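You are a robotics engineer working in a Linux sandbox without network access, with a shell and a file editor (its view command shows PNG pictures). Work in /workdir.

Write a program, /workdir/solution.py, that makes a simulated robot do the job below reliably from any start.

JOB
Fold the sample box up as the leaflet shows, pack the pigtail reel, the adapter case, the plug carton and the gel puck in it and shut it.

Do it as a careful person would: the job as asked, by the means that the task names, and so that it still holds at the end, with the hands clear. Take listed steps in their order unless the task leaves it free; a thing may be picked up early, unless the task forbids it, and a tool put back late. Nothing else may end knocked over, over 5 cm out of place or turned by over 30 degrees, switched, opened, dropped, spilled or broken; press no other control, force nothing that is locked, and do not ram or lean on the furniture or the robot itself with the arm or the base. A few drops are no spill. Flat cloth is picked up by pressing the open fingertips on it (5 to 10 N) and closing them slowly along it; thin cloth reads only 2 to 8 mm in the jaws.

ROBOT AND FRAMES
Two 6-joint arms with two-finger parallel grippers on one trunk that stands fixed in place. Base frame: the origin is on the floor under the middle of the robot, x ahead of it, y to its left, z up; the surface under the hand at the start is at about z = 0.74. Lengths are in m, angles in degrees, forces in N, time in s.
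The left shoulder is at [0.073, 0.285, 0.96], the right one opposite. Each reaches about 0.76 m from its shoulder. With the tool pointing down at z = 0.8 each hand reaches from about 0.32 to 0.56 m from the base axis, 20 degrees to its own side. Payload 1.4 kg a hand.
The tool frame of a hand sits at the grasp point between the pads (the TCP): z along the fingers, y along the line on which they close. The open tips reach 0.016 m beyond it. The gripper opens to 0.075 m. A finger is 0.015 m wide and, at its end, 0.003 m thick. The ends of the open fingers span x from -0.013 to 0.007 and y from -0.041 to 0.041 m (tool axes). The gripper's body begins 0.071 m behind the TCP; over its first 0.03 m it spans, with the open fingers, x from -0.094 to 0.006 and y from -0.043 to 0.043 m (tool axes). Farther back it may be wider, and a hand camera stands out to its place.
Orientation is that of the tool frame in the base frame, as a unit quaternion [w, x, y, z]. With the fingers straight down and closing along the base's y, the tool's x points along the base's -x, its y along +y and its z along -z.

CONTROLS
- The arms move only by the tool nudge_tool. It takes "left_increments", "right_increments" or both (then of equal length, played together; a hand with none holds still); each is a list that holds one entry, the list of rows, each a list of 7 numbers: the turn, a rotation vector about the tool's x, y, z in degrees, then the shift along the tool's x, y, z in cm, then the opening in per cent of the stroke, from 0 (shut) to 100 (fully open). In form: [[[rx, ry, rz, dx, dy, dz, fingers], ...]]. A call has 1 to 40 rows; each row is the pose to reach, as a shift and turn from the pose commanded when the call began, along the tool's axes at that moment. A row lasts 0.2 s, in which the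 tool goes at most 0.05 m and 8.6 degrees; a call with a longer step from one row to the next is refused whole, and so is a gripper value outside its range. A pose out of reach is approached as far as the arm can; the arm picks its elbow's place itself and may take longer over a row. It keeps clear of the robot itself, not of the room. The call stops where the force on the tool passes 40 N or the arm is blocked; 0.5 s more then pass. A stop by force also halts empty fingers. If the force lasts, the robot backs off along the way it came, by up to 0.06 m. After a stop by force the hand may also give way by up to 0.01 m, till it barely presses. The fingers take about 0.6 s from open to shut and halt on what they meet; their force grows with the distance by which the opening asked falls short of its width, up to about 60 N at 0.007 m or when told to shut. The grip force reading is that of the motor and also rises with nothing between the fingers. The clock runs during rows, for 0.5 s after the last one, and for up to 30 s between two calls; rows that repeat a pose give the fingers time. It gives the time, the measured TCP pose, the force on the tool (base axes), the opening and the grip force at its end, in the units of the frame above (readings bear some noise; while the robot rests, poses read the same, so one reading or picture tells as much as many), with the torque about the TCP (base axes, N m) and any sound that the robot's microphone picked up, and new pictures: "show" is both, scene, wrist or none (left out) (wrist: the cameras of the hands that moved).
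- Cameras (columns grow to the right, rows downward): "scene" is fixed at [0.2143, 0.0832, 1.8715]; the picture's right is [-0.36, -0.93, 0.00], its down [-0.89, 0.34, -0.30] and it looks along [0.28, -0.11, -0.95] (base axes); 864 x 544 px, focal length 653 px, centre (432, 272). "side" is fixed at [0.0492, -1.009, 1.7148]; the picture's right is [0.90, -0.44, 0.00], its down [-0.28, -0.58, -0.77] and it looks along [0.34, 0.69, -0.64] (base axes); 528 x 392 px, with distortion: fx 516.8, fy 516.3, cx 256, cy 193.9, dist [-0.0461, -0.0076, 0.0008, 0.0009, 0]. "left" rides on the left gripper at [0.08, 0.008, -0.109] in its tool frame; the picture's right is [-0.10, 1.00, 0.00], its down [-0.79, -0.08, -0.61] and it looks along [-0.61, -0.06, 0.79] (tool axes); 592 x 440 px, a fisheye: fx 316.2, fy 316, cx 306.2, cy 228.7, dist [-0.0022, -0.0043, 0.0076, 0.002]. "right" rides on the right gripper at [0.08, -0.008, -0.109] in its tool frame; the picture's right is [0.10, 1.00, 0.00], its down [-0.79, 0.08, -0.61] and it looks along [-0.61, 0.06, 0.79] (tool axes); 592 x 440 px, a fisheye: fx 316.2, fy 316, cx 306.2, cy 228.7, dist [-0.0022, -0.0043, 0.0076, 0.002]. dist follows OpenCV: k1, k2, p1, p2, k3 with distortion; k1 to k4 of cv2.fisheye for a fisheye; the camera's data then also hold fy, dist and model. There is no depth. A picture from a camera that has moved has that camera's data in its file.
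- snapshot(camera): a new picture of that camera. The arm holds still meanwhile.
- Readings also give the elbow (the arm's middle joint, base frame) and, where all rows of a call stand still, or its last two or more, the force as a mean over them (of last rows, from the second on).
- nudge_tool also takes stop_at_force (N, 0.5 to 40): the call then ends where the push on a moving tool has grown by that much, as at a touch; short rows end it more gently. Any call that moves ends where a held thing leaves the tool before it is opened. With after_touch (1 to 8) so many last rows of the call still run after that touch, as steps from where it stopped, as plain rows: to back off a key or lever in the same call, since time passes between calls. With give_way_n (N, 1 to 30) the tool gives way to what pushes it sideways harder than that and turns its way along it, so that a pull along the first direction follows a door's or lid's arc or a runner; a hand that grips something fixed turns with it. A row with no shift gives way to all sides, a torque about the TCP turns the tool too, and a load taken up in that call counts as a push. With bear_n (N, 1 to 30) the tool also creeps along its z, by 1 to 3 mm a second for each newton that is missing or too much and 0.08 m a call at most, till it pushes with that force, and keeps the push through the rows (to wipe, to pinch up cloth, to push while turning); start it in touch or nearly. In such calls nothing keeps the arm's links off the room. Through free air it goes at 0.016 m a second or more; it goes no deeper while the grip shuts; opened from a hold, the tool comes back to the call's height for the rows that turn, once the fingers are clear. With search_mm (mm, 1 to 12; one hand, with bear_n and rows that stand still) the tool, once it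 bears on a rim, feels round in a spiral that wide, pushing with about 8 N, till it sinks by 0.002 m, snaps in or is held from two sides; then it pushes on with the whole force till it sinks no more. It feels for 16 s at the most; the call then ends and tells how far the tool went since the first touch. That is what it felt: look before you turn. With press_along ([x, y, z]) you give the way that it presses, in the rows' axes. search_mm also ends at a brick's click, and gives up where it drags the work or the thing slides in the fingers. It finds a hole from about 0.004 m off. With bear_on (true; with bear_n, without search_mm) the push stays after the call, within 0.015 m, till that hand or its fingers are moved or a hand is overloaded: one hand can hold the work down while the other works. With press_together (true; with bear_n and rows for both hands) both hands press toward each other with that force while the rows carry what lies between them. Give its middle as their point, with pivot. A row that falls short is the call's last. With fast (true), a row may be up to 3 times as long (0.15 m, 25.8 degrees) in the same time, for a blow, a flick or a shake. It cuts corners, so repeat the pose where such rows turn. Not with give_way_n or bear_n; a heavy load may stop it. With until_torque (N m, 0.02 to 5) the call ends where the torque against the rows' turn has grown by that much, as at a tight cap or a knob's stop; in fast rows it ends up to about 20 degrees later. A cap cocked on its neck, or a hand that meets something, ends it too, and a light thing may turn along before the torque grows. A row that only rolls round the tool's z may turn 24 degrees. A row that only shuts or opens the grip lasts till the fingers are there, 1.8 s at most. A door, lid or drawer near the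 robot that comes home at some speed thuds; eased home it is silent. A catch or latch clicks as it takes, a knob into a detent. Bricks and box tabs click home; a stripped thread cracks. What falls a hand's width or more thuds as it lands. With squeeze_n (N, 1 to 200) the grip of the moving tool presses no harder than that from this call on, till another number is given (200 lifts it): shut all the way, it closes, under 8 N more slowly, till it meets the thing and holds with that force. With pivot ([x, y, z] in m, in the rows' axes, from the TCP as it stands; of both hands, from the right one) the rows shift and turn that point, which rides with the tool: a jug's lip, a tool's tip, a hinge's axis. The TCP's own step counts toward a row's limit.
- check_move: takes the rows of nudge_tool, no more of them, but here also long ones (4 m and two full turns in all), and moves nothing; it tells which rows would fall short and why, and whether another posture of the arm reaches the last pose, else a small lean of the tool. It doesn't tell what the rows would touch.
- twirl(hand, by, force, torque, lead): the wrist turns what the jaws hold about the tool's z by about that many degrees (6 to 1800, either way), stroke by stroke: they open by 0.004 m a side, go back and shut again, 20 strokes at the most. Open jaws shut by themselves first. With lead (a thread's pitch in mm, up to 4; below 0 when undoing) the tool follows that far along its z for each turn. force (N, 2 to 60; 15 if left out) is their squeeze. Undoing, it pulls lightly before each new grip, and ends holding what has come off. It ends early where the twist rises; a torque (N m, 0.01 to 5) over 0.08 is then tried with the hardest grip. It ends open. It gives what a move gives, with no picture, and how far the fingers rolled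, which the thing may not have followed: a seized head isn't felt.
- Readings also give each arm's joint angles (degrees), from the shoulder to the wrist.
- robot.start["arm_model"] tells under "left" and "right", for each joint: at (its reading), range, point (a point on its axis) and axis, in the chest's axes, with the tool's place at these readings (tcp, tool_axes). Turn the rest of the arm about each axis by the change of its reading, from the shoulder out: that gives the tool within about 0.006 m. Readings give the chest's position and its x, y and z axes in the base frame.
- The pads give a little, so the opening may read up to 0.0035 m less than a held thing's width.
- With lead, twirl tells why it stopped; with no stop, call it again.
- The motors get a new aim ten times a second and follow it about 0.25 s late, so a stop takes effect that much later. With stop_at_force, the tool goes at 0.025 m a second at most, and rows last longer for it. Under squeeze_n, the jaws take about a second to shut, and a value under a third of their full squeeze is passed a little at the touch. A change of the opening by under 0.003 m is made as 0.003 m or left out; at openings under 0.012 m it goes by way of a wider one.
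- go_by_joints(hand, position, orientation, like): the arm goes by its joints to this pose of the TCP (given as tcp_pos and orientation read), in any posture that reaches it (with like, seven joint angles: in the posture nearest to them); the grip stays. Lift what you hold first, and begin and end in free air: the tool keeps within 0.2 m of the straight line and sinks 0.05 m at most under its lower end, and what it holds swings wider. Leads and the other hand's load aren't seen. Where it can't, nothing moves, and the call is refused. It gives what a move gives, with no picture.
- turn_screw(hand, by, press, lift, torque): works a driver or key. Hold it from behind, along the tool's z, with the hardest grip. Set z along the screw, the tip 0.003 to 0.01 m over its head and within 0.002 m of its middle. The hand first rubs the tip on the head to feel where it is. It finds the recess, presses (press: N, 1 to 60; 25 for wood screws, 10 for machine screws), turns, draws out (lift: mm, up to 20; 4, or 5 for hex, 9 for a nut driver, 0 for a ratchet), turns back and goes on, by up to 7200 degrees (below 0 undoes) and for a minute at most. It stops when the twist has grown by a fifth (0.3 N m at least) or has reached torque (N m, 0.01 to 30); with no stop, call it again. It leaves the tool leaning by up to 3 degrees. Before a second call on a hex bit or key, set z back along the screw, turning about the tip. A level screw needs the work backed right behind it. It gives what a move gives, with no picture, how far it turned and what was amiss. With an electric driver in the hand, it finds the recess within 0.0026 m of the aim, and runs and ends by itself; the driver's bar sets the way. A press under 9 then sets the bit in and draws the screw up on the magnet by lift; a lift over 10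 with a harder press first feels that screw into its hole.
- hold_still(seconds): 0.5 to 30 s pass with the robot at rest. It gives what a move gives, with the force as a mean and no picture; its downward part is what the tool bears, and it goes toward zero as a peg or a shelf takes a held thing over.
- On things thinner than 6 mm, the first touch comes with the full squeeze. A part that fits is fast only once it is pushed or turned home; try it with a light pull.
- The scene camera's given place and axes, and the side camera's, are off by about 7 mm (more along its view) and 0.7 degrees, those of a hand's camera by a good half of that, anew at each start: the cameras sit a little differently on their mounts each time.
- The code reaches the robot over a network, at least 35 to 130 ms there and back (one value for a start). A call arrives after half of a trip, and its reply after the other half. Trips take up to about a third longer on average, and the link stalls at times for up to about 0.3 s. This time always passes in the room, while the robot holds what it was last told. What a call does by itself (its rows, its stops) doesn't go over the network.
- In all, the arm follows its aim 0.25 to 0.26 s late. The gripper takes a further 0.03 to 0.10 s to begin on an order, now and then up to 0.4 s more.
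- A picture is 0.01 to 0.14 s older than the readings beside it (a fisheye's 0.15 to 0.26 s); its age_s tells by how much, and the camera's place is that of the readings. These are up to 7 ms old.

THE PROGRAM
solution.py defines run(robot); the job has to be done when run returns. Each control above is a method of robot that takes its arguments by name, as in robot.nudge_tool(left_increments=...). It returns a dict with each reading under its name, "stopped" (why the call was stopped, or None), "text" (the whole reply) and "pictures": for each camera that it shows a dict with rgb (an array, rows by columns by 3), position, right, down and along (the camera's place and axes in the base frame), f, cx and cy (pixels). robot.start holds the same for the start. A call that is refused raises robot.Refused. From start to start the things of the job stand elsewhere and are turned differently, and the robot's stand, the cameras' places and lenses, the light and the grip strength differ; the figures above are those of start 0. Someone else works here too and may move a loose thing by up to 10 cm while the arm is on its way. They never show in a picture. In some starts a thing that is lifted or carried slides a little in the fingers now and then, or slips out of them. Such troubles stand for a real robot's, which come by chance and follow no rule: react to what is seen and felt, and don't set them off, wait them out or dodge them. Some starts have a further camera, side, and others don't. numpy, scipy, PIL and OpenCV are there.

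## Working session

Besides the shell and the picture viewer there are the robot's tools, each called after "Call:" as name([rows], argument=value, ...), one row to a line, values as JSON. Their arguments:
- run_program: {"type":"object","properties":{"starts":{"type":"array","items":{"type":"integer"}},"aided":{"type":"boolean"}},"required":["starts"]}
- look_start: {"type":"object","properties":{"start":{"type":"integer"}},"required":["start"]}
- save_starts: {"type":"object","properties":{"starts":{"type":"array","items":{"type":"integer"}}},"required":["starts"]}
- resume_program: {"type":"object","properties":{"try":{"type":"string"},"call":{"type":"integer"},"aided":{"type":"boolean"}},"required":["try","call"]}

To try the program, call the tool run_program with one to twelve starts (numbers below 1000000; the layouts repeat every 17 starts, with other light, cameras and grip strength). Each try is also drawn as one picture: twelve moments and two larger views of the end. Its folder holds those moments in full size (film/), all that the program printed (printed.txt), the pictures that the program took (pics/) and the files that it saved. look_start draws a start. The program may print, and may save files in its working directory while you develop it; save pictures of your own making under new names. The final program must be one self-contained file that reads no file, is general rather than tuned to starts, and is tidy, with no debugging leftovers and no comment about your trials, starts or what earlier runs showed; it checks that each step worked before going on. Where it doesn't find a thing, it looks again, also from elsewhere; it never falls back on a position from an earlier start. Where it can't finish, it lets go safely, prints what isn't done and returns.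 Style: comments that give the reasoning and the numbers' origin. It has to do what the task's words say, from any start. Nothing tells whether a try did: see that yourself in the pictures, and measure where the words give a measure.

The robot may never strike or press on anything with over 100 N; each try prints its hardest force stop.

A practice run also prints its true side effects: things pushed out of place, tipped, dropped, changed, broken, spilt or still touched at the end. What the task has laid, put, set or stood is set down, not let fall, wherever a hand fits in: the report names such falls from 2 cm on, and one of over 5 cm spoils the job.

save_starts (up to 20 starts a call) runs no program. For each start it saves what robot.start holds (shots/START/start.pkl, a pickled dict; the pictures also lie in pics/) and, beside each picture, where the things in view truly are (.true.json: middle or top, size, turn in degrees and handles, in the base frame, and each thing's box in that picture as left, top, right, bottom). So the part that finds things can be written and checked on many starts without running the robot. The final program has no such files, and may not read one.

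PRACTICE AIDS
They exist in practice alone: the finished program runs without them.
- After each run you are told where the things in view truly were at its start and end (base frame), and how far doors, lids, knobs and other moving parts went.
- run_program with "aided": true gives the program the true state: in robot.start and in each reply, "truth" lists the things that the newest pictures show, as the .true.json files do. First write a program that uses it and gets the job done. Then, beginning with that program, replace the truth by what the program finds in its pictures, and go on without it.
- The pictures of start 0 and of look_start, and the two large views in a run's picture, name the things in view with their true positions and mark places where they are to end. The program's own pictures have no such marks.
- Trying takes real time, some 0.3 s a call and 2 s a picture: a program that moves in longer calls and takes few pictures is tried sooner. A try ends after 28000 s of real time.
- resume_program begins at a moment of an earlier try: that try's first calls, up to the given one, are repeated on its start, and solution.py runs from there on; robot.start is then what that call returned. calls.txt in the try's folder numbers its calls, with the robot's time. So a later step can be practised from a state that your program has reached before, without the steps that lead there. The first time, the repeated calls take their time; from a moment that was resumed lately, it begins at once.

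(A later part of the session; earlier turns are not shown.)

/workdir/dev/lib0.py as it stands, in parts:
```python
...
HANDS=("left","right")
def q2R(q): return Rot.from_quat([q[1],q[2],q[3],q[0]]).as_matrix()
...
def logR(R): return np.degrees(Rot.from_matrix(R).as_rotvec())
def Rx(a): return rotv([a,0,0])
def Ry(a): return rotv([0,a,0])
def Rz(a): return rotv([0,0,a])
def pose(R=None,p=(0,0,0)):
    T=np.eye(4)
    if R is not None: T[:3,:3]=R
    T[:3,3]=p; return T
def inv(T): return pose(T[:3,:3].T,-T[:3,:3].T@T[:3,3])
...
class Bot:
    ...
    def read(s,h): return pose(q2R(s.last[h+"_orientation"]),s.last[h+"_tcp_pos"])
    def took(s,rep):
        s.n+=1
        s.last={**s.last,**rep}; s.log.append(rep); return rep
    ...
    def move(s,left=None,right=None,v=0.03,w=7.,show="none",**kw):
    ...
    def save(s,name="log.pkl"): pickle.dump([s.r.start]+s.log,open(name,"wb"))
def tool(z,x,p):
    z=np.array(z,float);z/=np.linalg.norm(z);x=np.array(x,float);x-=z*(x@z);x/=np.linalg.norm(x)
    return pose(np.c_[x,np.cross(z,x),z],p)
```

```bash
cd /workdir/runs/002_start8 && ls . pics film; head -50 printed.txt; cat calls.txt | cut -c1-200; python3 -c "
import pickle
L=pickle.load(open('log.pkl','rb'))
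for r in L: print([l for l in r['text'].split('\n') if 'reach' in l or 'taken' in l or 'mean' in l])
"
```

```text
.:
calls.txt
film
film.png
log.pkl
pics
printed.txt
solution.py

film:
00_0s.png
01_0s.png
02_4s.png
03_4s.png
04_9s.png
05_9s.png
06_17s.png
07_17s.png
08_23s.png
09_23s.png
10_26s.png
11_26s.png

pics:
000_left.json
000_left.png
000_right.json
000_right.png
000_scene.json
000_scene.png
000_side.json
000_side.png
001_left.json
001_left.png
001_right.json
001_right.png
001_scene.json
001_scene.png
002_right.json
002_right.png
003_right.json
003_right.png
006_left.json
006_left.png
008_left.json
008_left.png
009_right.json
009_right.png
012_left.json
012_left.png
014_left.json
014_left.png
017_left.json
017_left.png
018_side.json
018_side.png
019_left.json
019_left.png
/workdir/runs/002_start8 ['.link', 'solution.py', 'printed.txt', 'pics']
time: 3.6
left_tcp_pos: [0.3323, 0.2496, 0.9346]
left_orientation: [0.003, -0.001, 1.0, 0.006]
left_contact_force: [1.0, -0.2, 0.7]
left_wrist_torque: [0.02, -0.01, 0.0]
left_finger_gap: 0.075
left_finger_force: 0.1
left_joint angles: [9.5, 11.2, 0.0, 102.6, 66.0, 90.8, 9.5]
left_elbow: [0.1299, 0.2882, 1.219]
right_tcp_pos: [0.3613, -0.051, 0.903]
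right_orientation: [0.009, -0.009, 1.0, 0.011]
right_contact_force: [-1.0, -0.9, -0.9]
right_wrist_torque: [-0.03, -0.01, 0.0]
right_finger_gap: 0.075
right_finger_force: 0.0
right_joint angles: [35.7, 34.6, 0.0, 76.8, 67.1, 89.5, 34.7]
right_elbow: [0.1979, -0.201, 1.1769]
left joints allow a turn about the tool's z of: [130.0, -110.0]
right joints allow a turn about the tool's z of: [80.0, -160.0]
chest position: [-0.0, -0.0001, 0.9601]
chest axes: [[1.0, 0.0, 0.0], [0.0, 1.0, 0.0], [0.0, 0.0, 1.0]]
left p=[0.3323 0.2496 0.9346] dp=[ 2.3 -0.4  4.6] dr=[ 0.7 -0.3  0.1] F=[1.0, -0.2, 0.7] q=[9.5, 11.2, 0.0, 102.6, 66.0, 90.8, 9.5] gap=0.075
right p=[ 0.3613 -0.051   0.903 ] dp=[ 1.3 -1.   3. ] dr=[ 1.3 -1.   1. ] F=[-1.0, -0.9, -0.9] q=[35.7, 34.6, 0.0, 76.8, 67.1, 89.5, 34.7] gap=0.075 3.8982951641082764
right p=[ 0.2979 -0.0355  0.8109] dp=[-2.1 -5.5 10.9] dr=[-0.3  1.   0.7] F=[-0.2, 0.4, 0.0] q=[43.1, 35.2, 0.0, 98.3, 47.5, 89.6, 42.4] gap=0.075 5.4742536544799805
right p=[ 0.4796 -0.0219  0.8061] dp=[-20.4   8.1   6.1] dr=[ 1.7 -2.3 -0.6] F=[-1.9, -1.8, 0.5] q=[30.8, 77.6, 0.0, 19.0, 80.5, 89.7, 31.5] gap=0.075 7.168210744857788
right p=[ 0.3782 -0.0229  0.9436] dp=[-21.8   7.1  -6.4] dr=[ 0.8 -0.6  0.5] F=[2.2, 2.5, 2.0] q=[37.3, 43.6, 0.0, 52.5, 82.9, 89.7, 36.8] gap=0.075 8.28217363357544
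left p=[0.4    0.1359 0.9509] dp=[0.  5.9 0.9] dr=[ 1.3 -0.4  2. ] F=[-2.4, 1.0, -0.7] q=[20.0, 15.9, 0.0, 93.3, 58.8, 63.6, -65.3] gap=0.075 11.12341022491455
right p=[ 0.37   -0.0322  0.9424] dp=[-30.   -2.2  -7.6] dr=[-1.2  1.5 -3.2] F=[2.7, 2.3, 0.3] q=[44.8, 42.5, 0.0, 55.1, 84.3, 89.7, -42.1] gap=0.0 15.00167727470398
right p=[ 0.3722 -0.0311  0.9425] dp=[-27.8  -1.1  -7.5] dr=[-0.9  1.4 -1. ] F=[1.3, 1.5, -0.5] q=[44.9, 42.4, 0.0, 55.2, 83.9, 89.7, -44.1] gap=0.075 16.60297656059265
right p=[ 0.3657 -0.0576  0.9456] dp=[-34.3   2.4  -4.4] dr=[-0.6  1.5  3. ] F=[1.4, 1.5, 0.3] q=[31.8, 27.7, 0.0, 77.9, 76.0, 89.7, 88.8] gap=0.075 19.891191959381104
left p=[0.4917 0.3235 0.9291] dp=[-8.3 -6.5 -0.9] dr=[-0.2  0.7 -2.8] F=[-2.3, -1.0, -0.6] q=[-3.9, 19.1, 0.0, 96.0, 35.9, 86.5, -5.7] gap=0.075 23.779069185256958
time: 26.2
left_tcp_pos: [0.4917, 0.3235, 0.9291]
left_orientation: [0.253, 0.023, 0.967, -0.008]
left_contact_force: [-2.3, -1.0, -0.6]
left_wrist_torque: [-0.04, 0.05, -0.01]
left_finger_gap: 0.075
left_finger_force: 0.1
left_joint angles: [-3.9, 19.1, 0.0, 96.0, 35.9, 86.5, -5.7]
left_elbow: [0.1662, 0.307, 1.209]
right_tcp_pos: [0.3686, -0.0567, 0.9454]
right_orientation: [-0.008, 0.493, 0.87, -0.008]
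right_contact_force: [1.7, 1.3, 1.1]
right_wrist_torque: [-0.03, 0.03, 0.05]
right_finger_gap: 0.075
right_finger_force: 0.2
right_joint angles: [31.7, 27.7, 0.0, 78.0, 75.5, 89.7, 90.9]
right_elbow: [0.181, -0.225, 1.1941]
left joints allow a turn about the tool's z of: [110.0, -120.0]
1 3.6 s nudge_tool
2 5.0 s nudge_tool
3 6.9 s nudge_tool
4 8.9 s nudge_tool
5 12.3 s nudge_tool
6 13.5 s nudge_tool
7 13.6 s snapshot
8 13.6 s snapshot
9 16.8 s nudge_tool
10 16.8 s snapshot
11 17.9 s nudge_tool
12 18.0 s snapshot
13 22.9 s nudge_tool
14 23.0 s snapshot
15 23.0 s snapshot
16 26.2 s nudge_tool
[]
[]
[]
['right hand out of reach, approached as far as the arm can: row 7 (row 7: joint 4 at its end (1 is at the shoulder); short by 0.029 m and 0.0 degrees)']
[]
[]
['left_mean force: [-1.82, 0.82, -0.84]', 'right_mean force: [1.98, 1.28, 0.4]']
['taken']
['taken']
[]
['taken']
['left_mean force: [-1.82, 0.44, -0.58]', 'right_mean force: [2.23, 2.04, 0.65]']
['taken']
[]
['taken']
['taken']
[]
```

```bash
cd /workdir && cat > mont.py <<'E'
import sys
from PIL import Image, ImageDraw
def mont(files,out,cols=2,scale=1.0):
    ims=[Image.open(f).convert('RGB') for f in files]
    ims=[i.resize((int(i.width*scale),int(i.height*scale)),Image.LANCZOS) for i in ims]
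    w=max(i.width for i in ims);h=max(i.height for i in ims)
    W=Image.new('RGB',(w*cols,h*((len(ims)+cols-1)//cols)))
    for j,(i,f) in enumerate(zip(ims,files)):
        ImageDraw.Draw(i).text((3,3),f.split('/')[-1],fill=(255,255,0))
        W.paste(i,((j%cols)*w,(j//cols)*h))
    W.save(out)
if __name__=="__main__":
    mont(sys.argv[3:],'/workdir/pics/m.png',int(sys.argv[1]),float(sys.argv[2]))
E
cd runs/002_start8/pics && python3 /workdir/mont.py 3 1 001_right.png 002_right.png 003_right.png 006_left.png 008_left.png 009_right.png 012_left.png 014_left.png 017_left.png 018_side.png 019_left.png
```

```text
(no output)
```

View /workdir/pics/m.png

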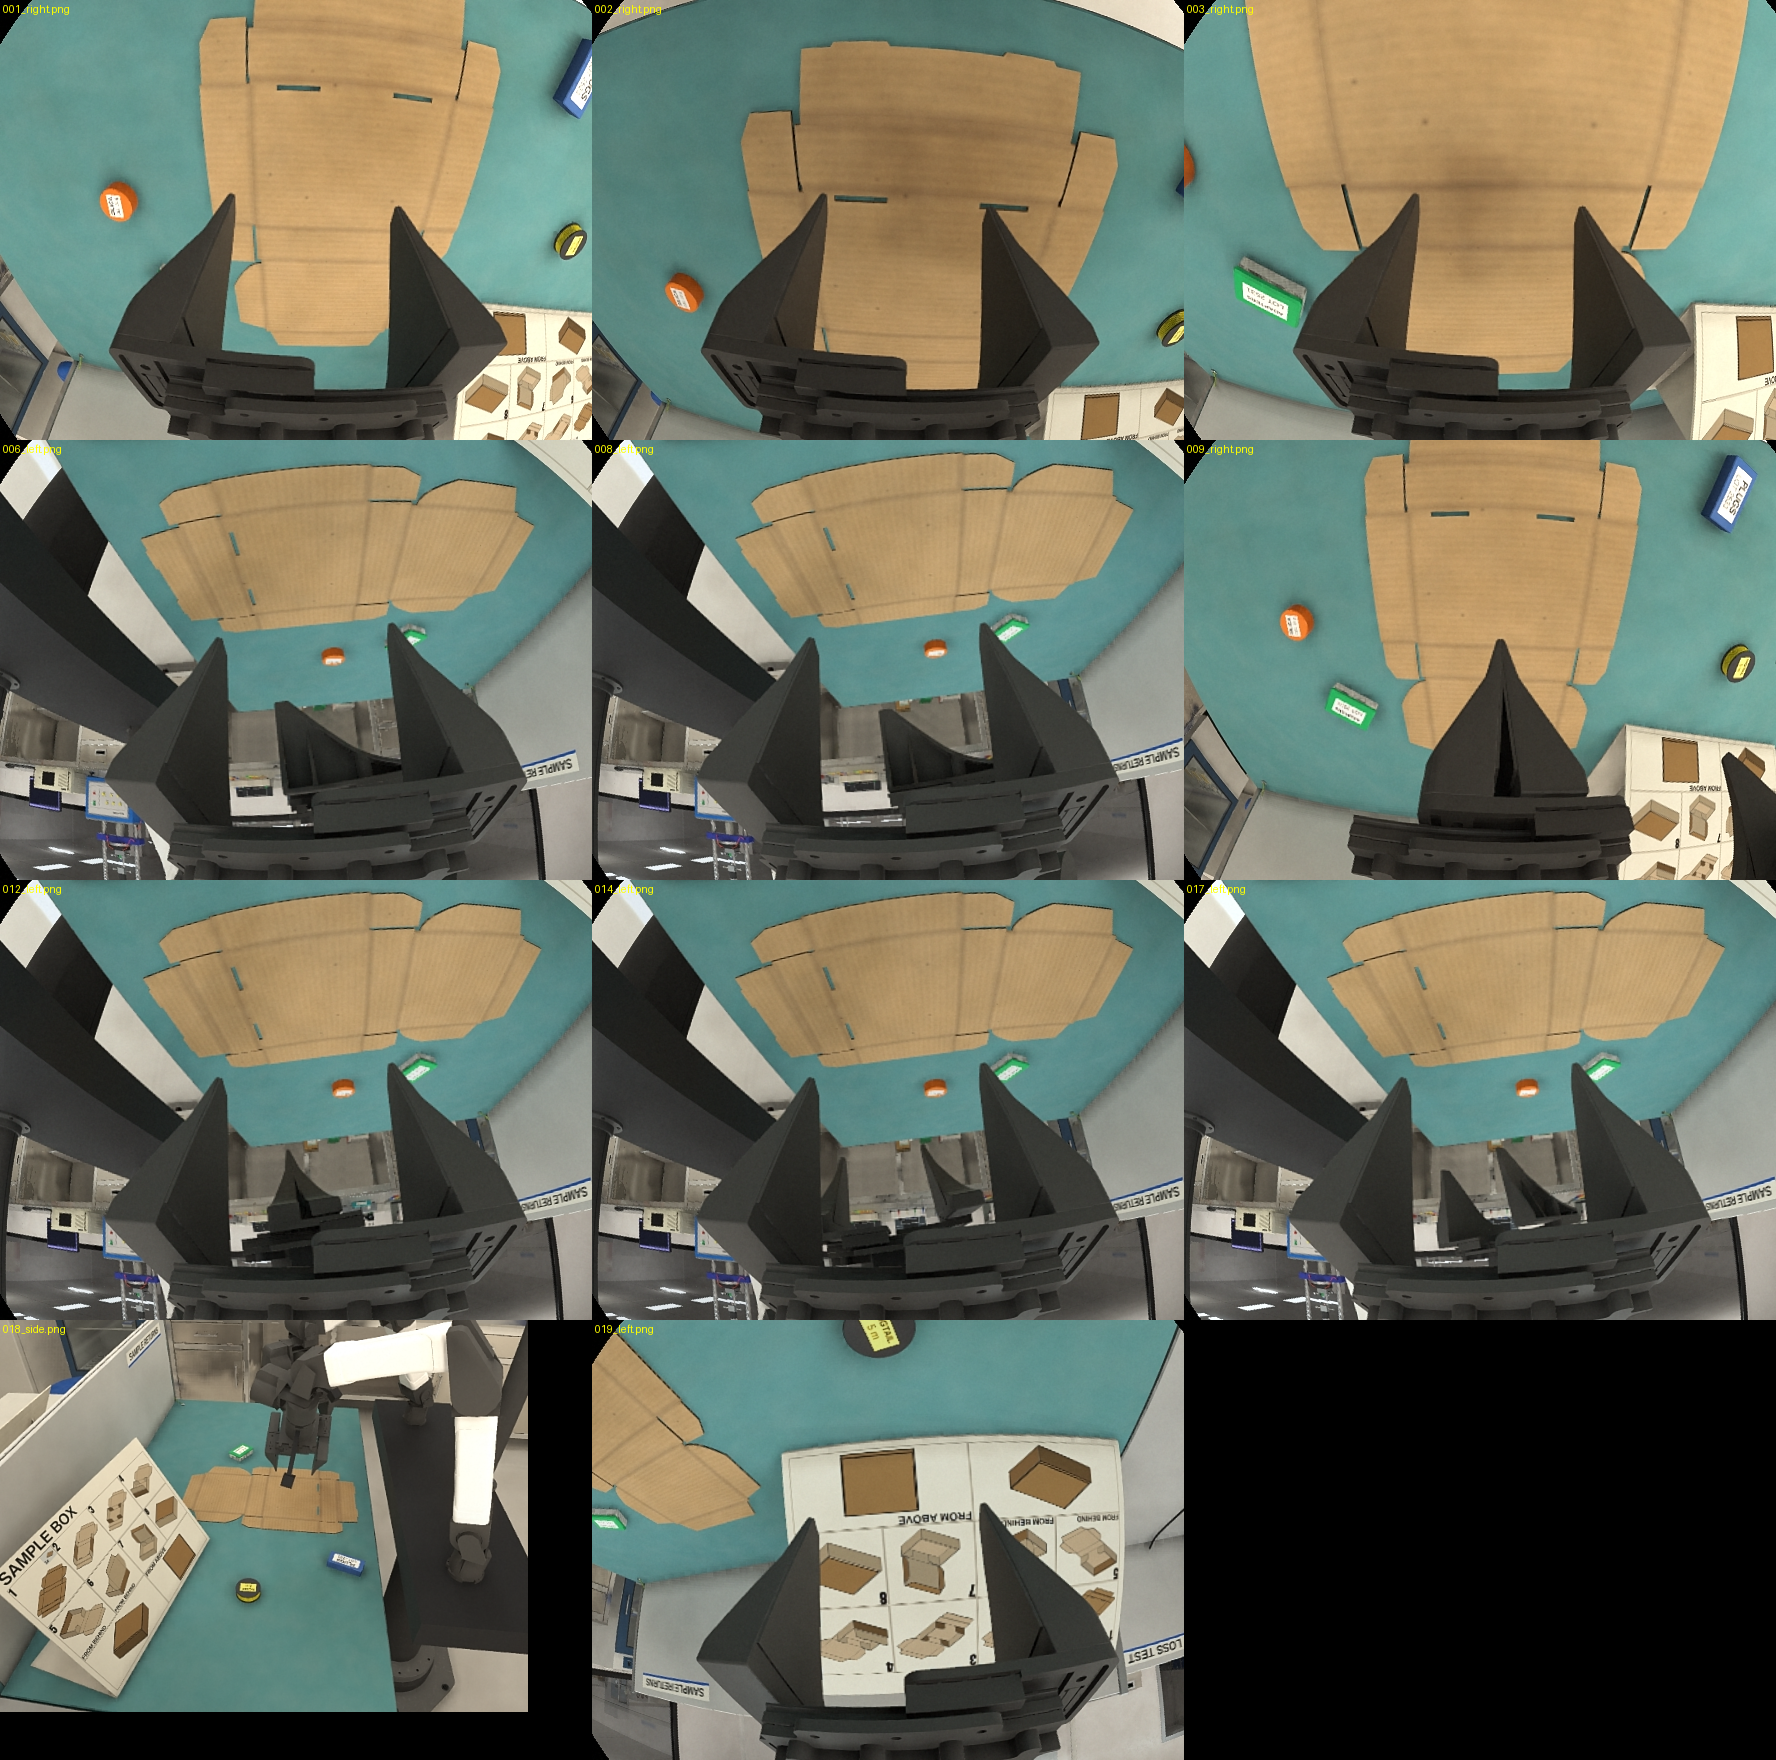

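```bash
cd /workdir && cat > dev/cam0.py <<'E'
def cam_pose(pic): return pose(np.c_[pic["right"],pic["down"],pic["along"]],pic["position"])
def project(pic,Pc):
    Pc=np.asarray(Pc,float); x,y,z=Pc[...,0],Pc[...,1],Pc[...,2]
    fx=pic["f"];fy=pic.get("fy",fx)
    if pic.get("model")=="fisheye":
        r=np.hypot(x,y)+1e-12; t=np.arctan2(r,z); k=pic["dist"]; t2=t*t
        s=t*(1+t2*(k[0]+t2*(k[1]+t2*(k[2]+t2*k[3]))))/r
        a,b=x*s,y*s
    else:
        z=np.maximum(z,1e-6); a,b=x/z,y/z
        if "dist" in pic:
            k1,k2,p1,p2,k3=pic["dist"]; r2=a*a+b*b; s=1+r2*(k1+r2*(k2+r2*k3))
            a,b=a*s+2*p1*a*b+p2*(r2+2*a*a),b*s+p1*(r2+2*b*b)+2*p2*a*b
    return np.stack([fx*a+pic["cx"],fy*b+pic["cy"]],-1)
def xf(T,P): return np.asarray(P)@T[:3,:3].T+T[:3,3]
def rectify(pic,T_cam_plane,xr,yr,res,z=0.):
    X,Y=np.meshgrid(np.arange(xr[0],xr[1],res),np.arange(yr[1],yr[0],-res))
    uv=project(pic,xf(T_cam_plane,np.stack([X,Y,X*0+z],-1))).astype(np.float32)
    return cv2.remap(pic["rgb"],uv[...,0]-.5,uv[...,1]-.5,cv2.INTER_CUBIC)
E
cat > t1.py <<'E'
exec(open('dev/lib0.py').read());exec(open('dev/cam0.py').read())
from PIL import Image
L=pickle.load(open('runs/002_start8/log.pkl','rb'))
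print(L[1]['truth'].keys() if isinstance(L[1]['truth'],dict) else L[1]['truth'][0])
B=pose(Rz(-89.4),[0.405,-0.031,0.743])
ims=[]
for i,c in ((1,'right'),(5,'left'),(8,'right')):
    pic=L[i]['pictures'][c]
    ims.append(rectify(pic,inv(cam_pose(pic))@B,(-.16,.16),(-.2,.33),.0006))
Image.fromarray(np.hstack(ims)).save('pics/m.png')
E
python3 t1.py
```

```text
{'name': 'sample box', 'centre': [0.405, -0.031, 0.741], 'size': [0.183, 0.153, 0.003], 'yaw': -89.0, 'tilt': 0, 'foot_top_z': [0.74, 0.743]}
```

View /workdir/pics/m.png

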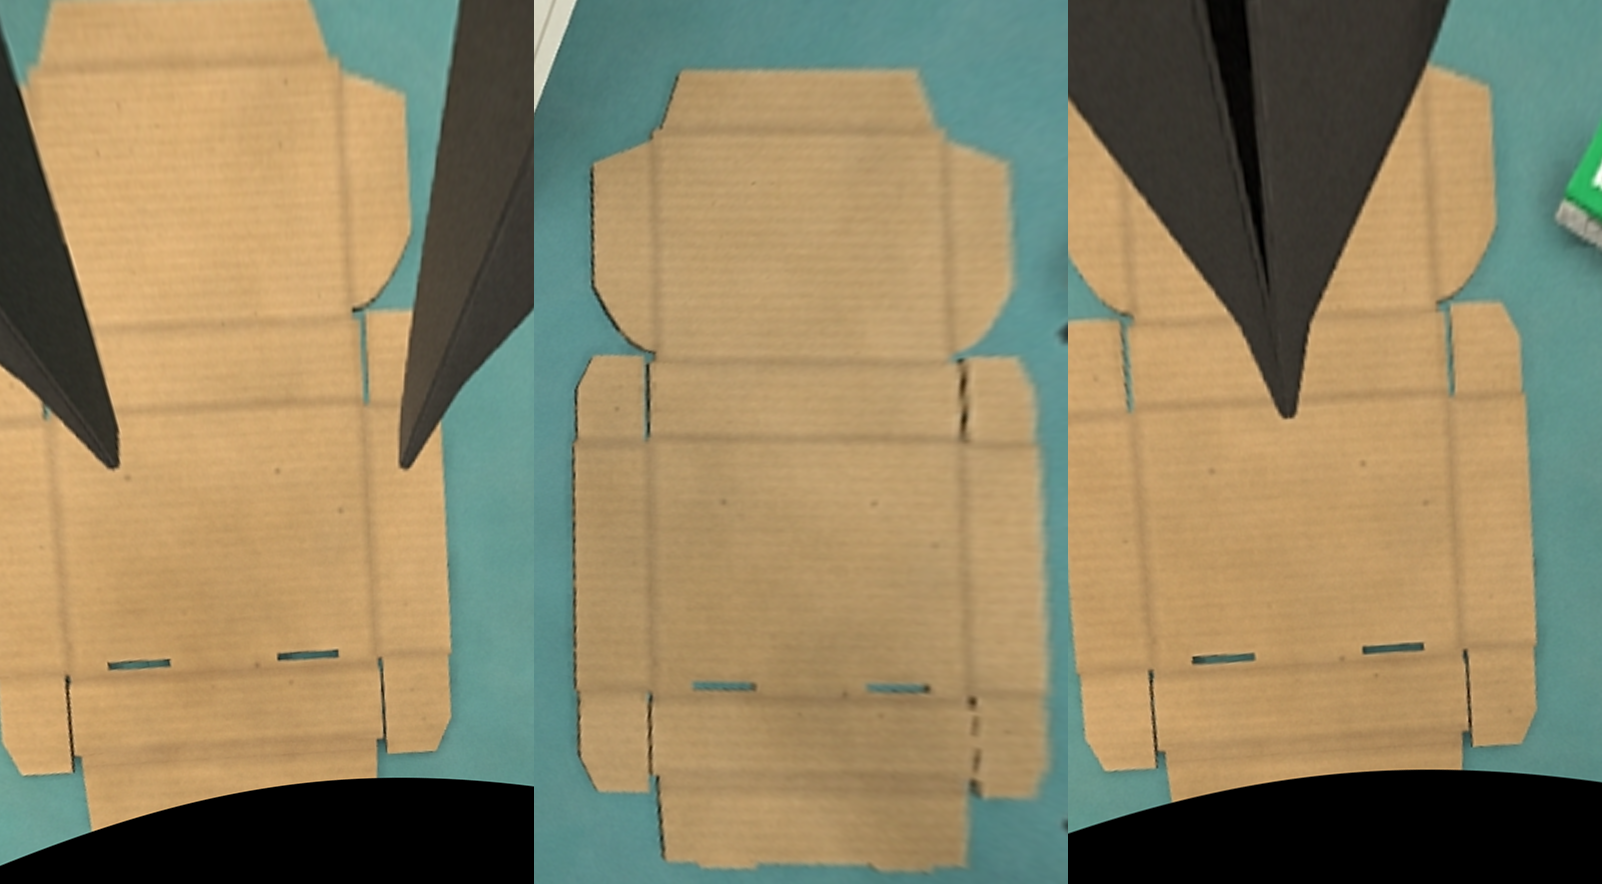

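```bash
cd /workdir && python3 -c "
from PIL import Image
print(Image.open('runs/002_start8/film.png').size, Image.open('runs/002_start8/film/06_17s.png').size,Image.open('runs/002_start8/film/07_17s.png').size)
"; cd runs/002_start8/film; python3 /workdir/mont.py 2 1 06_17s.png 07_17s.png
```

```text
(1280, 1000) (640, 400) (640, 400)
```

View /workdir/pics/m.png

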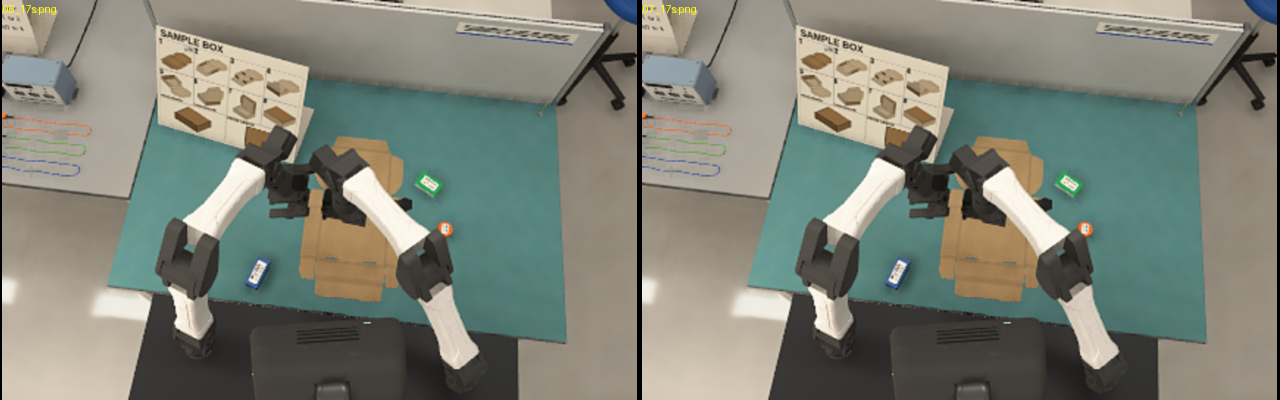

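```bash
cd /workdir && cat > dev/kin0.py <<'E'
SIGN={"left":-1,"right":1}
QLO=np.array([-148,-88,2,-88,2,-118.]);QHI=np.array([173,118,175,88,178,118.])
UPPER,FORE,KINK,NECK=0.264,0.2523,13.76,0.074
WRIST=np.array([-0.044,0,-0.1664])
def links(h,q):
    s=SIGN[h];A=Rz(s*q[0]);S=np.array([.06,-.3*s,.96])+A@[.02,0,0]
    E=S+A@Ry(q[1])@[0,0,UPPER];J=E+A@Ry(q[1]+q[2]-KINK)@[0,0,FORE]
    N=A@Ry(q[1]+q[2]+q[3]);W=J+N@[0,0,NECK];R=N@Rx(s*(q[4]-90))@Rz(s*q[5])
    return S,E,J,W,N,pose(R,W-R@WRIST)
def fk(h,q): return links(h,q)[-1]
def ik(h,T):
    s=SIGN[h];W=T[:3,3]+T[:3,:3]@WRIST-[.06,-.3*s,.96]
    az=np.arctan2(W[1],W[0]);c,n=np.cos(az),np.sin(az);M=np.array([[c,n,0],[-n,c,0],[0,0,1]])@T[:3,:3]
    phi=np.arctan2(M[0,2],M[2,2])%(2*np.pi);b=np.arcsin(np.clip(-M[1,2],-1,1));roll=np.arctan2(M[1,0],M[1,1])
    r=np.hypot(W[0],W[1])-.02-NECK*np.sin(phi);z=W[2]-NECK*np.cos(phi);d=np.hypot(r,z)
    cb=(d*d-UPPER**2-FORE**2)/(2*UPPER*FORE);bend=np.arccos(np.clip(cb,-1,1))
    q2=np.arctan2(r,z)-np.arctan2(FORE*np.sin(bend),UPPER+FORE*np.cos(bend));q3=bend+np.radians(KINK)
    q=np.degrees([s*az,q2,q3,phi-q2-q3,s*b+np.pi/2,s*roll])
    m=min((q-QLO).min(),(QHI-q).min(),(UPPER+FORE-d)*1000)
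    return q,m
def q6(rep,h): return np.delete(np.array(rep[h+"_joint angles"],float),2)
E
cat > t1.py <<'E'
exec(open('dev/lib0.py').read());exec(open('dev/kin0.py').read())
L=pickle.load(open('runs/002_start8/log.pkl','rb'))
for r in L[:6]+L[-1:]:
    for h in HANDS:
        if h+'_tcp_pos' not in r: continue
        T=fk(h,q6(r,h)); M=pose(q2R(r[h+'_orientation']),r[h+'_tcp_pos'])
        print(h,(T[:3,3]-M[:3,3])*1000,logR(T[:3,:3].T@M[:3,:3]),ik(h,M)[0]-q6(r,h))
B=pose(Rz(-89.4),[0.405,-0.031,0.74])
for name,z,x in (('tilt45 cam down',[-1,0,-1],[0,0,-1]),('tilt45 cam up',[-1,0,-1],[0,0,1]),('tilt45 cam front',[-1,0,-1],[0,-1,0]),('tilt60 cam front',[-1.7,0,-1],[0,-1,0]),('tilt20 cam front',[-.36,0,-1],[0,-1,0])):
    print(name,ik('right',B@tool(z,x,[.15,0,.012])))
print(ik('left',B@tool([.5,0,-1],[0,-1,0],[-.03,0,.016])))
E
python3 t1.py
```

```text
left [-0.2022  0.1256 -0.2044] [ 0.0773 -0.0003 -0.0397] [-0.0372  0.0209 -0.0726  0.0141 -0.068   0.002 ]
right [0.5346 0.0314 0.1024] [-0.0555  0.0499 -0.0402] [-0.0682 -0.029   0.0645  0.0362 -0.0181 -0.1079]
left [ 0.2413 -0.2145 -0.2479] [ 0.0682 -0.0137 -0.1135] [-0.08   -0.0939  0.0529  0.0152 -0.0652  0.0332]
right [ 0.0272  0.157  -0.2746] [ 0.0134 -0.0933 -0.0259] [ 0.0123 -0.1061  0.0916 -0.0547  0.0645 -0.013 ]
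left [ 0.4292  0.2612 -0.1479] [ 0.0687 -0.015  -0.0135] [ 0.023  -0.1112  0.0968 -0.0114 -0.0652  0.0361]
right [-0.0736  0.2778  0.0839] [-0.0415  0.0252  0.0085] [-0.0583 -0.0228  0.0657 -0.0518 -0.0467 -0.0497]
left [ 0.0388  0.2424 -0.4068] [ 0.0852  0.001  -0.0141] [-0.0017 -0.0274 -0.0613  0.0756 -0.0842  0.0122]
right [ 0.1207 -0.1174  0.1693] [ 0.0361  0.037  -0.1196] [ 0.0296  0.501  -0.9757  0.5249  0.013  -0.0903]
left [ 0.1388  0.1424 -0.2068] [ 0.0852  0.001  -0.0141] [-0.0165 -0.0445  0.0053  0.0258 -0.0842 -0.0026]
right [ 0.2537 -0.2747  0.3735] [0.0399 0.0443 0.0444] [0.0456 0.0479 0.0097 0.0015 0.0061 0.0896]
left [-0.1349 -0.233  -0.2998] [0.0062 0.0693 0.0343] [-0.0119  0.03   -0.1211  0.1355  0.0579 -0.0644]
right [ 0.1545  0.29   -0.2909] [-0.0035 -0.0416 -0.0302] [-0.0068 -0.1331  0.1555 -0.0577  0.0224 -0.0368]
left [-0.312   0.0991 -0.69  ] [-0.0558 -0.1381  0.0345] [ 0.0384 -0.0815 -0.005  -0.0588  0.0605  0.0078]
right [ 0.0961  0.0869 -0.3263] [ 0.0456  0.0618 -0.1261] [-0.03    0.0355 -0.1145  0.1239 -0.0619 -0.1564]
tilt45 cam down (array([  5.3374,  37.7829, 116.2791,  21.2167,  45.1954, -83.3155]), np.float64(34.684474438055815))
tilt45 cam up (array([ -4.8859,  50.7138, 111.4715,  23.2756,  45.2618,  82.2653]), np.float64(35.73470461299296))
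tilt45 cam front (array([  0.2651,  49.9372, 101.404 ,  28.9937,  45.001 ,  -0.4736]), np.float64(43.000978714366454))
tilt60 cam front (array([-3.4955, 56.854 , 97.3484, 32.7201, 30.7134, -8.0382]), np.float64(28.713360616070034))
tilt20 cam front (array([  9.1651,  44.0231, 101.2961,  31.6118,  70.431 ,   9.0944]), np.float64(56.38823058615454))
(array([30.24  , 51.4207, 88.2877, 25.915 , 67.4197, 33.7247]), np.float64(62.08502823949199))
```

```bash
cd /workdir && cat > dev/aid0.py <<'E'
TIP=np.array([-0.003,0,0.016])
def tip_at(z,x,p):
    T=tool(z,x,p);T[:3,3]-=T[:3,:3]@TIP;return T
def tip(T): return T[:3,:3]@TIP+T[:3,3]
SH={"left front ear":"lfe","left back ear":"lbe","right front ear":"rfe","right back ear":"rbe","left side":"ls","right side":"rs","front wall":"fw","wall top":"wt","inner wall":"iw","back wall":"bw","lid":"lid","lid flap":"flap","left lid wing":"lw","right lid wing":"rw"}
def tr(b):
    o=[]
    for t in b.last.get("truth",[]):
        n=t["name"]
        if n=="sample box": o.insert(0,f"box {t['centre']} {t['yaw']} t{t['tilt']}")
        elif "now" in t and abs(t["now"])>0.4: o.append(f"{SH[n[11:]]}={t['now']}")
    return " ".join(o)
def true_box(b):
    for t in b.last["truth"]:
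        if t["name"]=="sample box": return pose(Rz(t["yaw"]),[*t["centre"][:2],0.74])
def say(b,msg,B,*hs):
    s=f"[{b.n}] {msg}: "
    for h in hs:
        T=b.read(h)
        s+=f"{h[0]} tip={np.round(tip(inv(B)@T)*1000,1)} cmd={np.round(tip(inv(B)@b.cmd[h])*1000,1)} dr={np.round(logR(B[:3,:3].T@T[:3,:3]@b.cmd[h][:3,:3].T@B[:3,:3]),1)} F={np.round(B[:3,:3].T@b.last[h+'_contact_force'],1)} "
    extra=[l for l in b.last["text"].split("\n") if not any(l.startswith(k) for k in("left_","right_","time","chest","left joints","right joints","taken"))]
    print(s,tr(b),extra if extra else "")
E
cat > dev/e2.py <<'E'
def run(robot):
    b=Bot(robot); B=true_box(b)
    Lz,Lx=[.5,0,-1],[0,-1,0]; Rz_,Rx_=[-1,0,-1],[0,-1,0]
    b.move(left=(B@tip_at(Lz,Lx,[-.0,0,.06]),0),right=(B@tip_at(Rz_,Rx_,[.16,0,.06]),0),show="wrist"); say(b,"above",B,"left","right")
    for z in (.02,.01,0,-.01,-.02):
        b.move(left=B@tip_at(Lz,Lx,[0,0,z]),v=.01); say(b,f"L z {z}",B,"left")
    for z in (.02,.01,0,-.005,-.01):
        b.move(right=B@tip_at(Rz_,Rx_,[.16,0,z]),v=.01); say(b,f"R z {z}",B,"right")
    b.took(robot.snapshot(camera="left"));b.took(robot.snapshot(camera="right"))
    for x in (.15,.14,.13,.12):
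        b.move(right=B@tip_at(Rz_,Rx_,[x,0,-.005]),v=.004,show="wrist"); say(b,f"R x {x}",B,"right")
    for x,z in ((.12,0.005),(.12,.012),(.118,.02),(.11,.03),(.10,.03),(.09,.03)):
        b.move(right=B@tip_at(Rz_,Rx_,[x,0,z]),v=.004); b.took(robot.snapshot(camera="left")); say(b,f"R x {x} z {z}",B,"right","left")
    b.move(right=B@tip_at(Rz_,Rx_,[.16,0,.03]),v=.01); b.took(robot.snapshot(camera="left")); say(b,f"back",B,"right","left")
    b.took(robot.hold_still(seconds=5));b.took(robot.snapshot(camera="left")); say(b,f"5s",B,"right","left")
    b.took(robot.snapshot(camera="side"))
    b.save()
E
cat > mk <<'E'
#!/bin/bash
cd /workdir; cat dev/lib0.py dev/kin0.py dev/cam0.py dev/aid0.py dev/$1.py > solution.py; python3 -m py_compile solution.py
E
chmod +x mk; ./mk e2
```

```text
(no output)
```

Call:
run_program(starts=[8], aided=true)

```text
start 8: the program ran to its end; ended at 31 s after 34 calls; force stops 0; side effects: wb box is still touched; picture: runs/003_start8/film.png
truly, at the start (base frame, m): sample box middle [0.405, -0.031, 0.741], turned -89.0 degrees; pigtail reel middle [0.48, 0.312, 0.75], turned 4.0 degrees; sample box inside top [0.406, -0.031, 0.743], turned -89.0 degrees; adapter case middle [0.579, -0.227, 0.75], turned -121.0 degrees; plug carton middle [0.269, 0.209, 0.749], turned -17.0 degrees; gel puck middle [0.45, -0.275, 0.749], turned 174.0 degrees; sample box left front ear middle [0.302, 0.082, 0.741], turned to -0.0 degrees (shut 90.0, open 0.0); sample box left side middle [0.403, 0.083, 0.741], turned to 0.0 degrees (shut 90.0, open 0.0); sample box front wall middle [0.305, -0.032, 0.741], turned to -0.0 degrees (shut 90.0, open 0.0); sample box wall top middle [0.279, -0.032, 0.741], turned to -0.0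 degrees (shut 90.0, open 0.0); sample box inner wall middle [0.254, -0.032, 0.741], turned to 0.0 degrees (shut 90.0, open 0.0); sample box left back ear middle [0.502, 0.084, 0.741], turned to 0.0 degrees (shut 90.0, open 0.0); sample box back wall middle [0.504, -0.03, 0.741], turned to -0.0 degrees (shut 90.0, open 0.0); sample box right front ear middle [0.304, -0.146, 0.741], turned to -0.0 degrees (shut 90.0, open 0.0); sample box left lid wing middle [0.6, 0.076, 0.741], turned to 0.0 degrees (shut 90.0, open 0.0); sample box right side middle [0.406, -0.145, 0.741], turned to 0.0 degrees (shut 90.0, open 0.0)
truly, at the end (base frame, m): sample box middle [0.405, -0.035, 0.741], turned -89.0 degrees; pigtail reel middle [0.48, 0.312, 0.75], turned 4.0 degrees; sample box inside top [0.406, -0.035, 0.743], turned -89.0 degrees; adapter case middle [0.579, -0.227, 0.75], turned -121.0 degrees; plug carton middle [0.269, 0.209, 0.749], turned -17.0 degrees; gel puck middle [0.45, -0.275, 0.749], turned 174.0 degrees; sample box right side middle [0.406, -0.149, 0.742], turned to 0.0 degrees (shut 90.0, open 0.0); sample box back wall middle [0.504, -0.034, 0.741], turned to 0.0 degrees (shut 90.0, open 0.0); sample box left side middle [0.403, 0.079, 0.742], turned to 0.0 degrees (shut 90.0, open 0.0); sample box front wall middle [0.305, -0.037, 0.742], turned to 0.0 degrees (shut 90.0, open 0.0); sample box right front ear middle [0.304, -0.151, 0.742], turned to 0.0 degrees (shut 90.0, open 0.0); sample box right back ear middle [0.505, -0.148, 0.742], turned to 0.0 degrees (shut 90.0, open 0.0); sample box wall top middle [0.279, -0.037, 0.742], turned to -0.0 degrees (shut 90.0, open 0.0); sample box left back ear middle [0.502, 0.08, 0.742], turned to 0.0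 degrees (shut 90.0, open 0.0); sample box left front ear middle [0.301, 0.077, 0.742], turned to 0.0 degrees (shut 90.0, open 0.0); sample box inner wall middle [0.254, -0.037, 0.742], turned to -0.0 degrees (shut 90.0, open 0.0)
truly, parts that move: sample box left front ear turns from 90 (shut) to 0 (open) degrees: -0 at the start, -0 to -0 on the way, 0 at the end; sample box left side turns from 90 (shut) to 0 (open) degrees: 0 at the start, 0 to 0 on the way, 0 at the end; sample box front wall turns from 90 (shut) to 0 (open) degrees: -0 at the start, -0 to -0 on the way, 0 at the end; sample box wall top turns from 90 (shut) to 0 (open) degrees: -0 at the start, -0 to -0 on the way, -0 at the end; sample box inner wall turns from 90 (shut) to 0 (open) degrees: 0 at the start, 0 to 0 on the way, -0 at the end; sample box left back ear turns from 90 (shut) to 0 (open) degrees: 0 at the start, 0 to 0 on the way, 0 at the end; sample box back wall turns from 90 (shut) to 0 (open) degrees: -0 at the start, -0 to -0 on the way, 0 at the end; sample box right front ear turns from 90 (shut) to 0 (open) degrees: -0 at the start, -0 to -0 on the way, 0 at the end
ox [0.404, -0.035, 0.741] -89.0 t0 
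[11] R z -0.01: r tip=[163.6  -0.4  -3.8] cmd=[160.  -0. -10.] dr=[ 0.4 -1.   0.1] F=[ 1.  -0.9  1.5]  box [0.404, -0.035, 0.741] -89.0 t0 
[14] R x 0.15: r tip=[159.1   2.   -3.7] cmd=[150.  -0.  -5.] dr=[ 0.2 -1.  -0.6] F=[ 2.5 -0.5  0.1]  box [0.404, -0.035, 0.741] -89.0 t0 
[15] R x 0.14: r tip=[152.8   4.3  -3.1] cmd=[140.  -0.  -5.] dr=[ 0.1 -0.8 -1. ] F=[4.4 0.9 3.2]  box [0.404, -0.035, 0.741] -89.0 t0 
[16] R x 0.13: r tip=[144.4   6.   -3.1] cmd=[130.  -0.  -5.] dr=[ 0.1 -0.6 -1.3] F=[4.1 1.5 2.8]  box [0.404, -0.035, 0.741] -89.0 t0 
[17] R x 0.12: r tip=[136.1   6.3  -2.3] cmd=[120.  -0.  -5.] dr=[-0.1 -0.3 -1.6] F=[8.4 1.  5.7]  box [0.405, -0.035, 0.741] -89.0 t0 
[19] R x 0.12 z 0.005: r tip=[136.3   6.6  -1.4] cmd=[120.  -0.   5.] dr=[ 0.4 -1.1 -1.5] F=[7.  1.5 1.8] l tip=[3.4 7.3 4.2] cmd=[ -0.  -0. -20.] dr=[ 0.9 -1.7 -0.1] F=[-3.7 -2.1  7.7]  box [0.405, -0.035, 0.741] -89.0 t0 
[21] R x 0.12 z 0.012: r tip=[136.3   6.2  -0.6] cmd=[120.  -0.  12.] dr=[ 0.6 -2.2 -1.1] F=[ 5.1  1.  -1.4] l tip=[3.4 7.3 4.1] cmd=[ -0.  -0. -20.] dr=[ 0.8 -1.7  0. ] F=[-2.8 -0.8  7.8]  box [0.405, -0.035, 0.741] -89.0 t0 
[23] R x 0.118 z 0.02: r tip=[121.7   2.2   8.2] cmd=[118.  -0.  20.] dr=[ 0.1 -1.1  0.1] F=[-0.2  1.8 -0.9] l tip=[3.6 7.3 4.2] cmd=[ -0.  -0. -20.] dr=[ 0.8 -1.8  0. ] F=[-2.8 -1.5  6.8]  box [0.405, -0.035, 0.741] -89.0 t0 
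[25] R x 0.11 z 0.03: r tip=[115.4   2.4  18.8] cmd=[110.  -0.  30.] dr=[ 0.2 -1.  -0.1] F=[-0.2  1.4 -1.3] l tip=[3.6 7.3 4.2] cmd=[ -0.  -0. -20.] dr=[ 0.8 -1.8  0. ] F=[-1.9 -1.3  7.8]  box [0.405, -0.035, 0.741] -89.0 t0 
[27] R x 0.1 z 0.03: r tip=[105.3  -2.3  19. ] cmd=[100.  -0.  30.] dr=[-1.1 -0.9  0.1] F=[ 0.1  2.2 -0.9] l tip=[3.7 7.3 4.2] cmd=[ -0.  -0. -20.] dr=[ 0.8 -1.8  0. ] F=[-3.5 -1.6  7.1]  box [0.405, -0.035, 0.741] -89.0 t0 
[29] R x 0.09 z 0.03: r tip=[95.6 -2.1 19.2] cmd=[90. -0. 30.] dr=[-1.2 -0.9 -0. ] F=[ 0.5  1.4 -1.1] l tip=[3.7 7.3 4.2] cmd=[ -0.  -0. -20.] dr=[ 0.8 -1.8  0. ] F=[-4.4  0.4  6.5]  box [0.405, -0.035, 0.741] -89.0 t0 
[31] back: r tip=[159.6  -4.3  23.7] cmd=[160.  -0.  30.] dr=[-0.7 -0.9 -0.3] F=[-0.7 -0.9 -0.2] l tip=[3.8 7.7 4.3] cmd=[ -0.  -0. -20.] dr=[ 0.8 -1.9  0. ] F=[-2.8 -1.1  5.8]  box [0.405, -0.035, 0.741] -89.0 t0 
[33] 5s: r tip=[160.4  -5.3  24.1] cmd=[160.  -0.  30.] dr=[-0.7 -0.9  0. ] F=[-0.8 -0.6  0.2] l tip=[3.9 7.6 4.3] cmd=[ -0.  -0. -20.] dr=[ 0.7 -1.9 -0. ] F=[-3.5 -1.3  6.3]  box [0.405, -0.035, 0.741] -89.0 t0
```

```bash
cd /workdir/runs/003_start8 && head -11 printed.txt; ls pics | grep png | tr '\n' ' '; cd pics; python3 /workdir/mont.py 3 0.8 $(ls *_left.png | sed -n '3p;4p;6p') $(ls *_right.png | sed -n '3p;7p') $(ls *_side.png | tail -1)
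```

```text
[1] above: l tip=[-10.1  -3.4  61.1] cmd=[-0. -0. 60.] dr=[0.1 1.4 0.3] F=[-1.5 -1.5  0.3] r tip=[167.6 -10.2  59.1] cmd=[160.  -0.  60.] dr=[-0.8 -2.1  0.8] F=[-0.5 -0.8 -0.2]  box [0.405, -0.031, 0.741] -89.0 t0 
[2] L z 0.02: l tip=[-3.4  5.1 29.4] cmd=[-0. -0. 20.] dr=[1.1 0.4 0.4] F=[-0.7 -0.4  0.6]  box [0.405, -0.031, 0.741] -89.0 t0 
[3] L z 0.01: l tip=[-3.6  4.  18.5] cmd=[-0. -0. 10.] dr=[0.8 0.7 0.2] F=[-1.1 -0.1  0.3]  box [0.405, -0.031, 0.741] -89.0 t0 
[4] L z 0: l tip=[-3.1  4.9  8.9] cmd=[-0. -0. -0.] dr=[0.7 0.5 0.4] F=[-0.3 -0.4  0.4]  box [0.405, -0.031, 0.741] -89.0 t0 
[5] L z -0.01: l tip=[-1.   7.1  4.9] cmd=[ -0.  -0. -10.] dr=[ 1.2 -0.   0.3] F=[-1.9  0.2  4.4]  box [0.404, -0.031, 0.741] -89.0 t0 
[6] L z -0.02: l tip=[2.1 7.1 4.3] cmd=[ -0.  -0. -20.] dr=[ 1.1 -1.1  0.1] F=[-3.6 -1.1  8.5]  box [0.404, -0.034, 0.741] -89.0 t0 
[7] R z 0.02: r tip=[164.   -0.8  24.8] cmd=[160.  -0.  20.] dr=[ 0.3 -1.   0.1] F=[ 0.4 -0.2  0.4]  box [0.404, -0.035, 0.741] -89.0 t0 
[8] R z 0.01: r tip=[164.   -0.6  14.5] cmd=[160.  -0.  10.] dr=[ 0.3 -1.   0.1] F=[-0.5 -1.5  0.9]  box [0.404, -0.035, 0.741] -89.0 t0 
[9] R z 0: r tip=[164.   -0.8   5.2] cmd=[160.  -0.  -0.] dr=[ 0.2 -1.   0. ] F=[ 0.2 -1.5  0.7]  box [0.404, -0.035, 0.741] -89.0 t0 
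[10] R z -0.005: r tip=[163.6  -0.7  -0.4] cmd=[160.  -0.  -5.] dr=[ 0.3 -1.  -0. ] F=[-0.  -1.6  0.5]  box [0.404, -0.035, 0.741] -89.0 t0 
[11] R z -0.01: r tip=[163.6  -0.4  -3.8] cmd=[160.  -0. -10.] dr=[ 0.4 -1.   0.1] F=[ 1.  -0.9  1.5]  box [0.404, -0.035, 0.741] -89.0 t0 
000_left.png 000_right.png 000_scene.png 000_side.png 001_left.png 001_right.png 014_left.png 015_right.png 016_right.png 017_right.png 018_right.png 020_right.png 022_left.png 024_left.png 026_left.png 029_left.png 031_left.png 033_left.png 035_left.png 038_left.png 039_side.png 
```

View /workdir/pics/m.png

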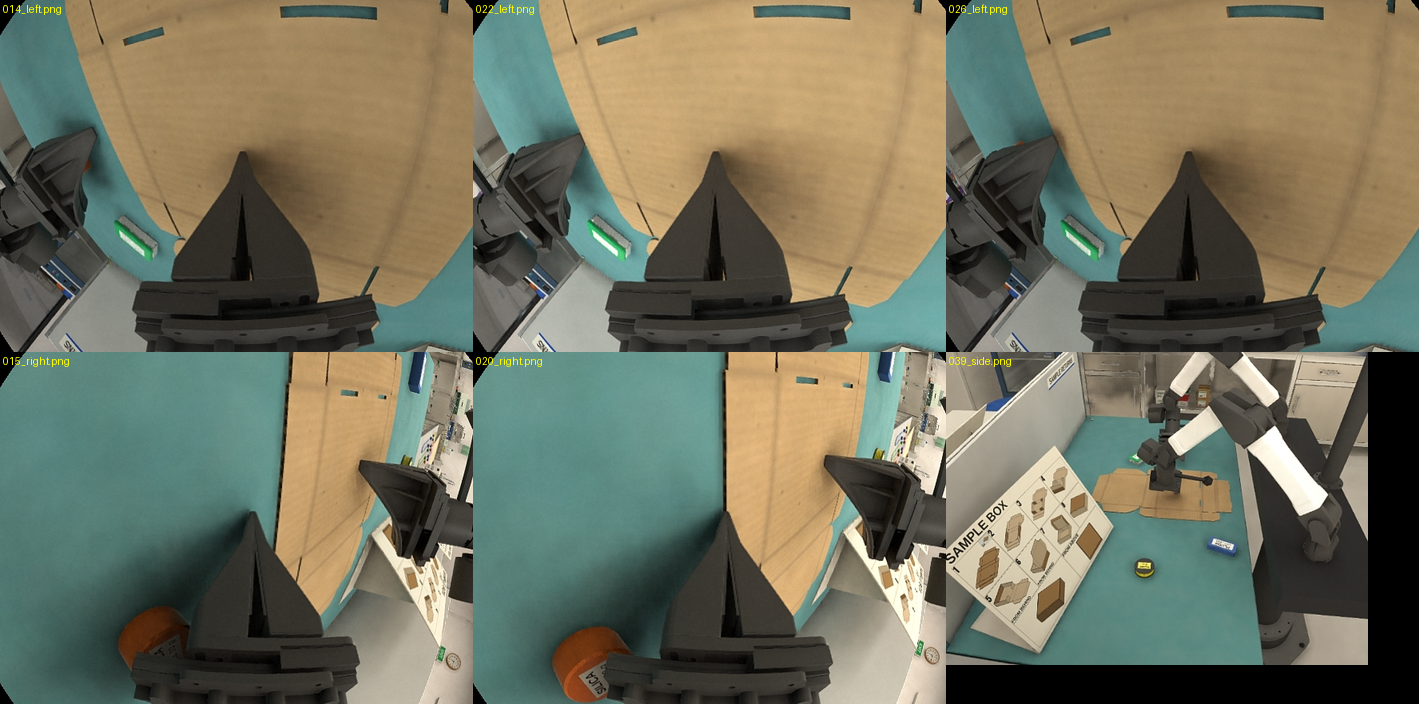

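```bash
cd /workdir && cat > dev/e3.py <<'E'
def ftip(z,x,p,side,gap):
    T=tool(z,x,p);T[:3,3]-=T[:3,:3]@[0,side*(gap/2+.0015),0.016];return T
def run(robot):
    b=Bot(robot); B=true_box(b)
    Lz,Lx=[.5,0,-1],[0,-1,0]
    b.move(left=(B@tip_at(Lz,Lx,[-.03,0,.06]),0),right=(B@tip_at([-1,0,-1],[0,-1,0],[.16,0,.06]),30))
    b.move(left=B@tip_at(Lz,Lx,[-.03,0,-.03]),v=.01,show="wrist"); say(b,f"L",B,"left"); B=true_box(b)
    for tilt,push in ((20,.015),(45,.015),(60,.015),(45,.03),(10,.03)):
        z=[-np.sin(np.radians(tilt)),0,-np.cos(np.radians(tilt))];x=[0,-1,0]
        gap=.0225 if tilt>30 else .045;g=gap/.075*100
        side=-1 if tool(z,x,[0,0,0])[2,1]>0 else 1
        P=lambda X,Z:(B@ftip(z,x,[X,0,Z],side,gap),g)
        def rep(m):
            T=inv(B)@b.read("right");p=xf(T,[0,side*(gap/2+.0015),.016])
            print(f"[{b.n}] tilt {tilt} push {push} {m} tip={np.round(p*1000,1)} F={np.round(B[:3,:3].T@b.last['right_contact_force'],1)}",tr(b))
        b.move(right=P(.155,.03),v=.02)
        b.move(right=[P(.155,-.012),P(.135-push,-.007)],v=.005,show="wrist");rep("in")
        for Z in (.008,.016,.024):
            b.move(right=P(.135-push,Z),v=.004,show="wrist");rep(f"up {Z}")
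        b.move(right=P(.16,.03),v=.01,show="wrist");rep("back")
    b.save()
E
./mk e3
```

```text
(no output)
```

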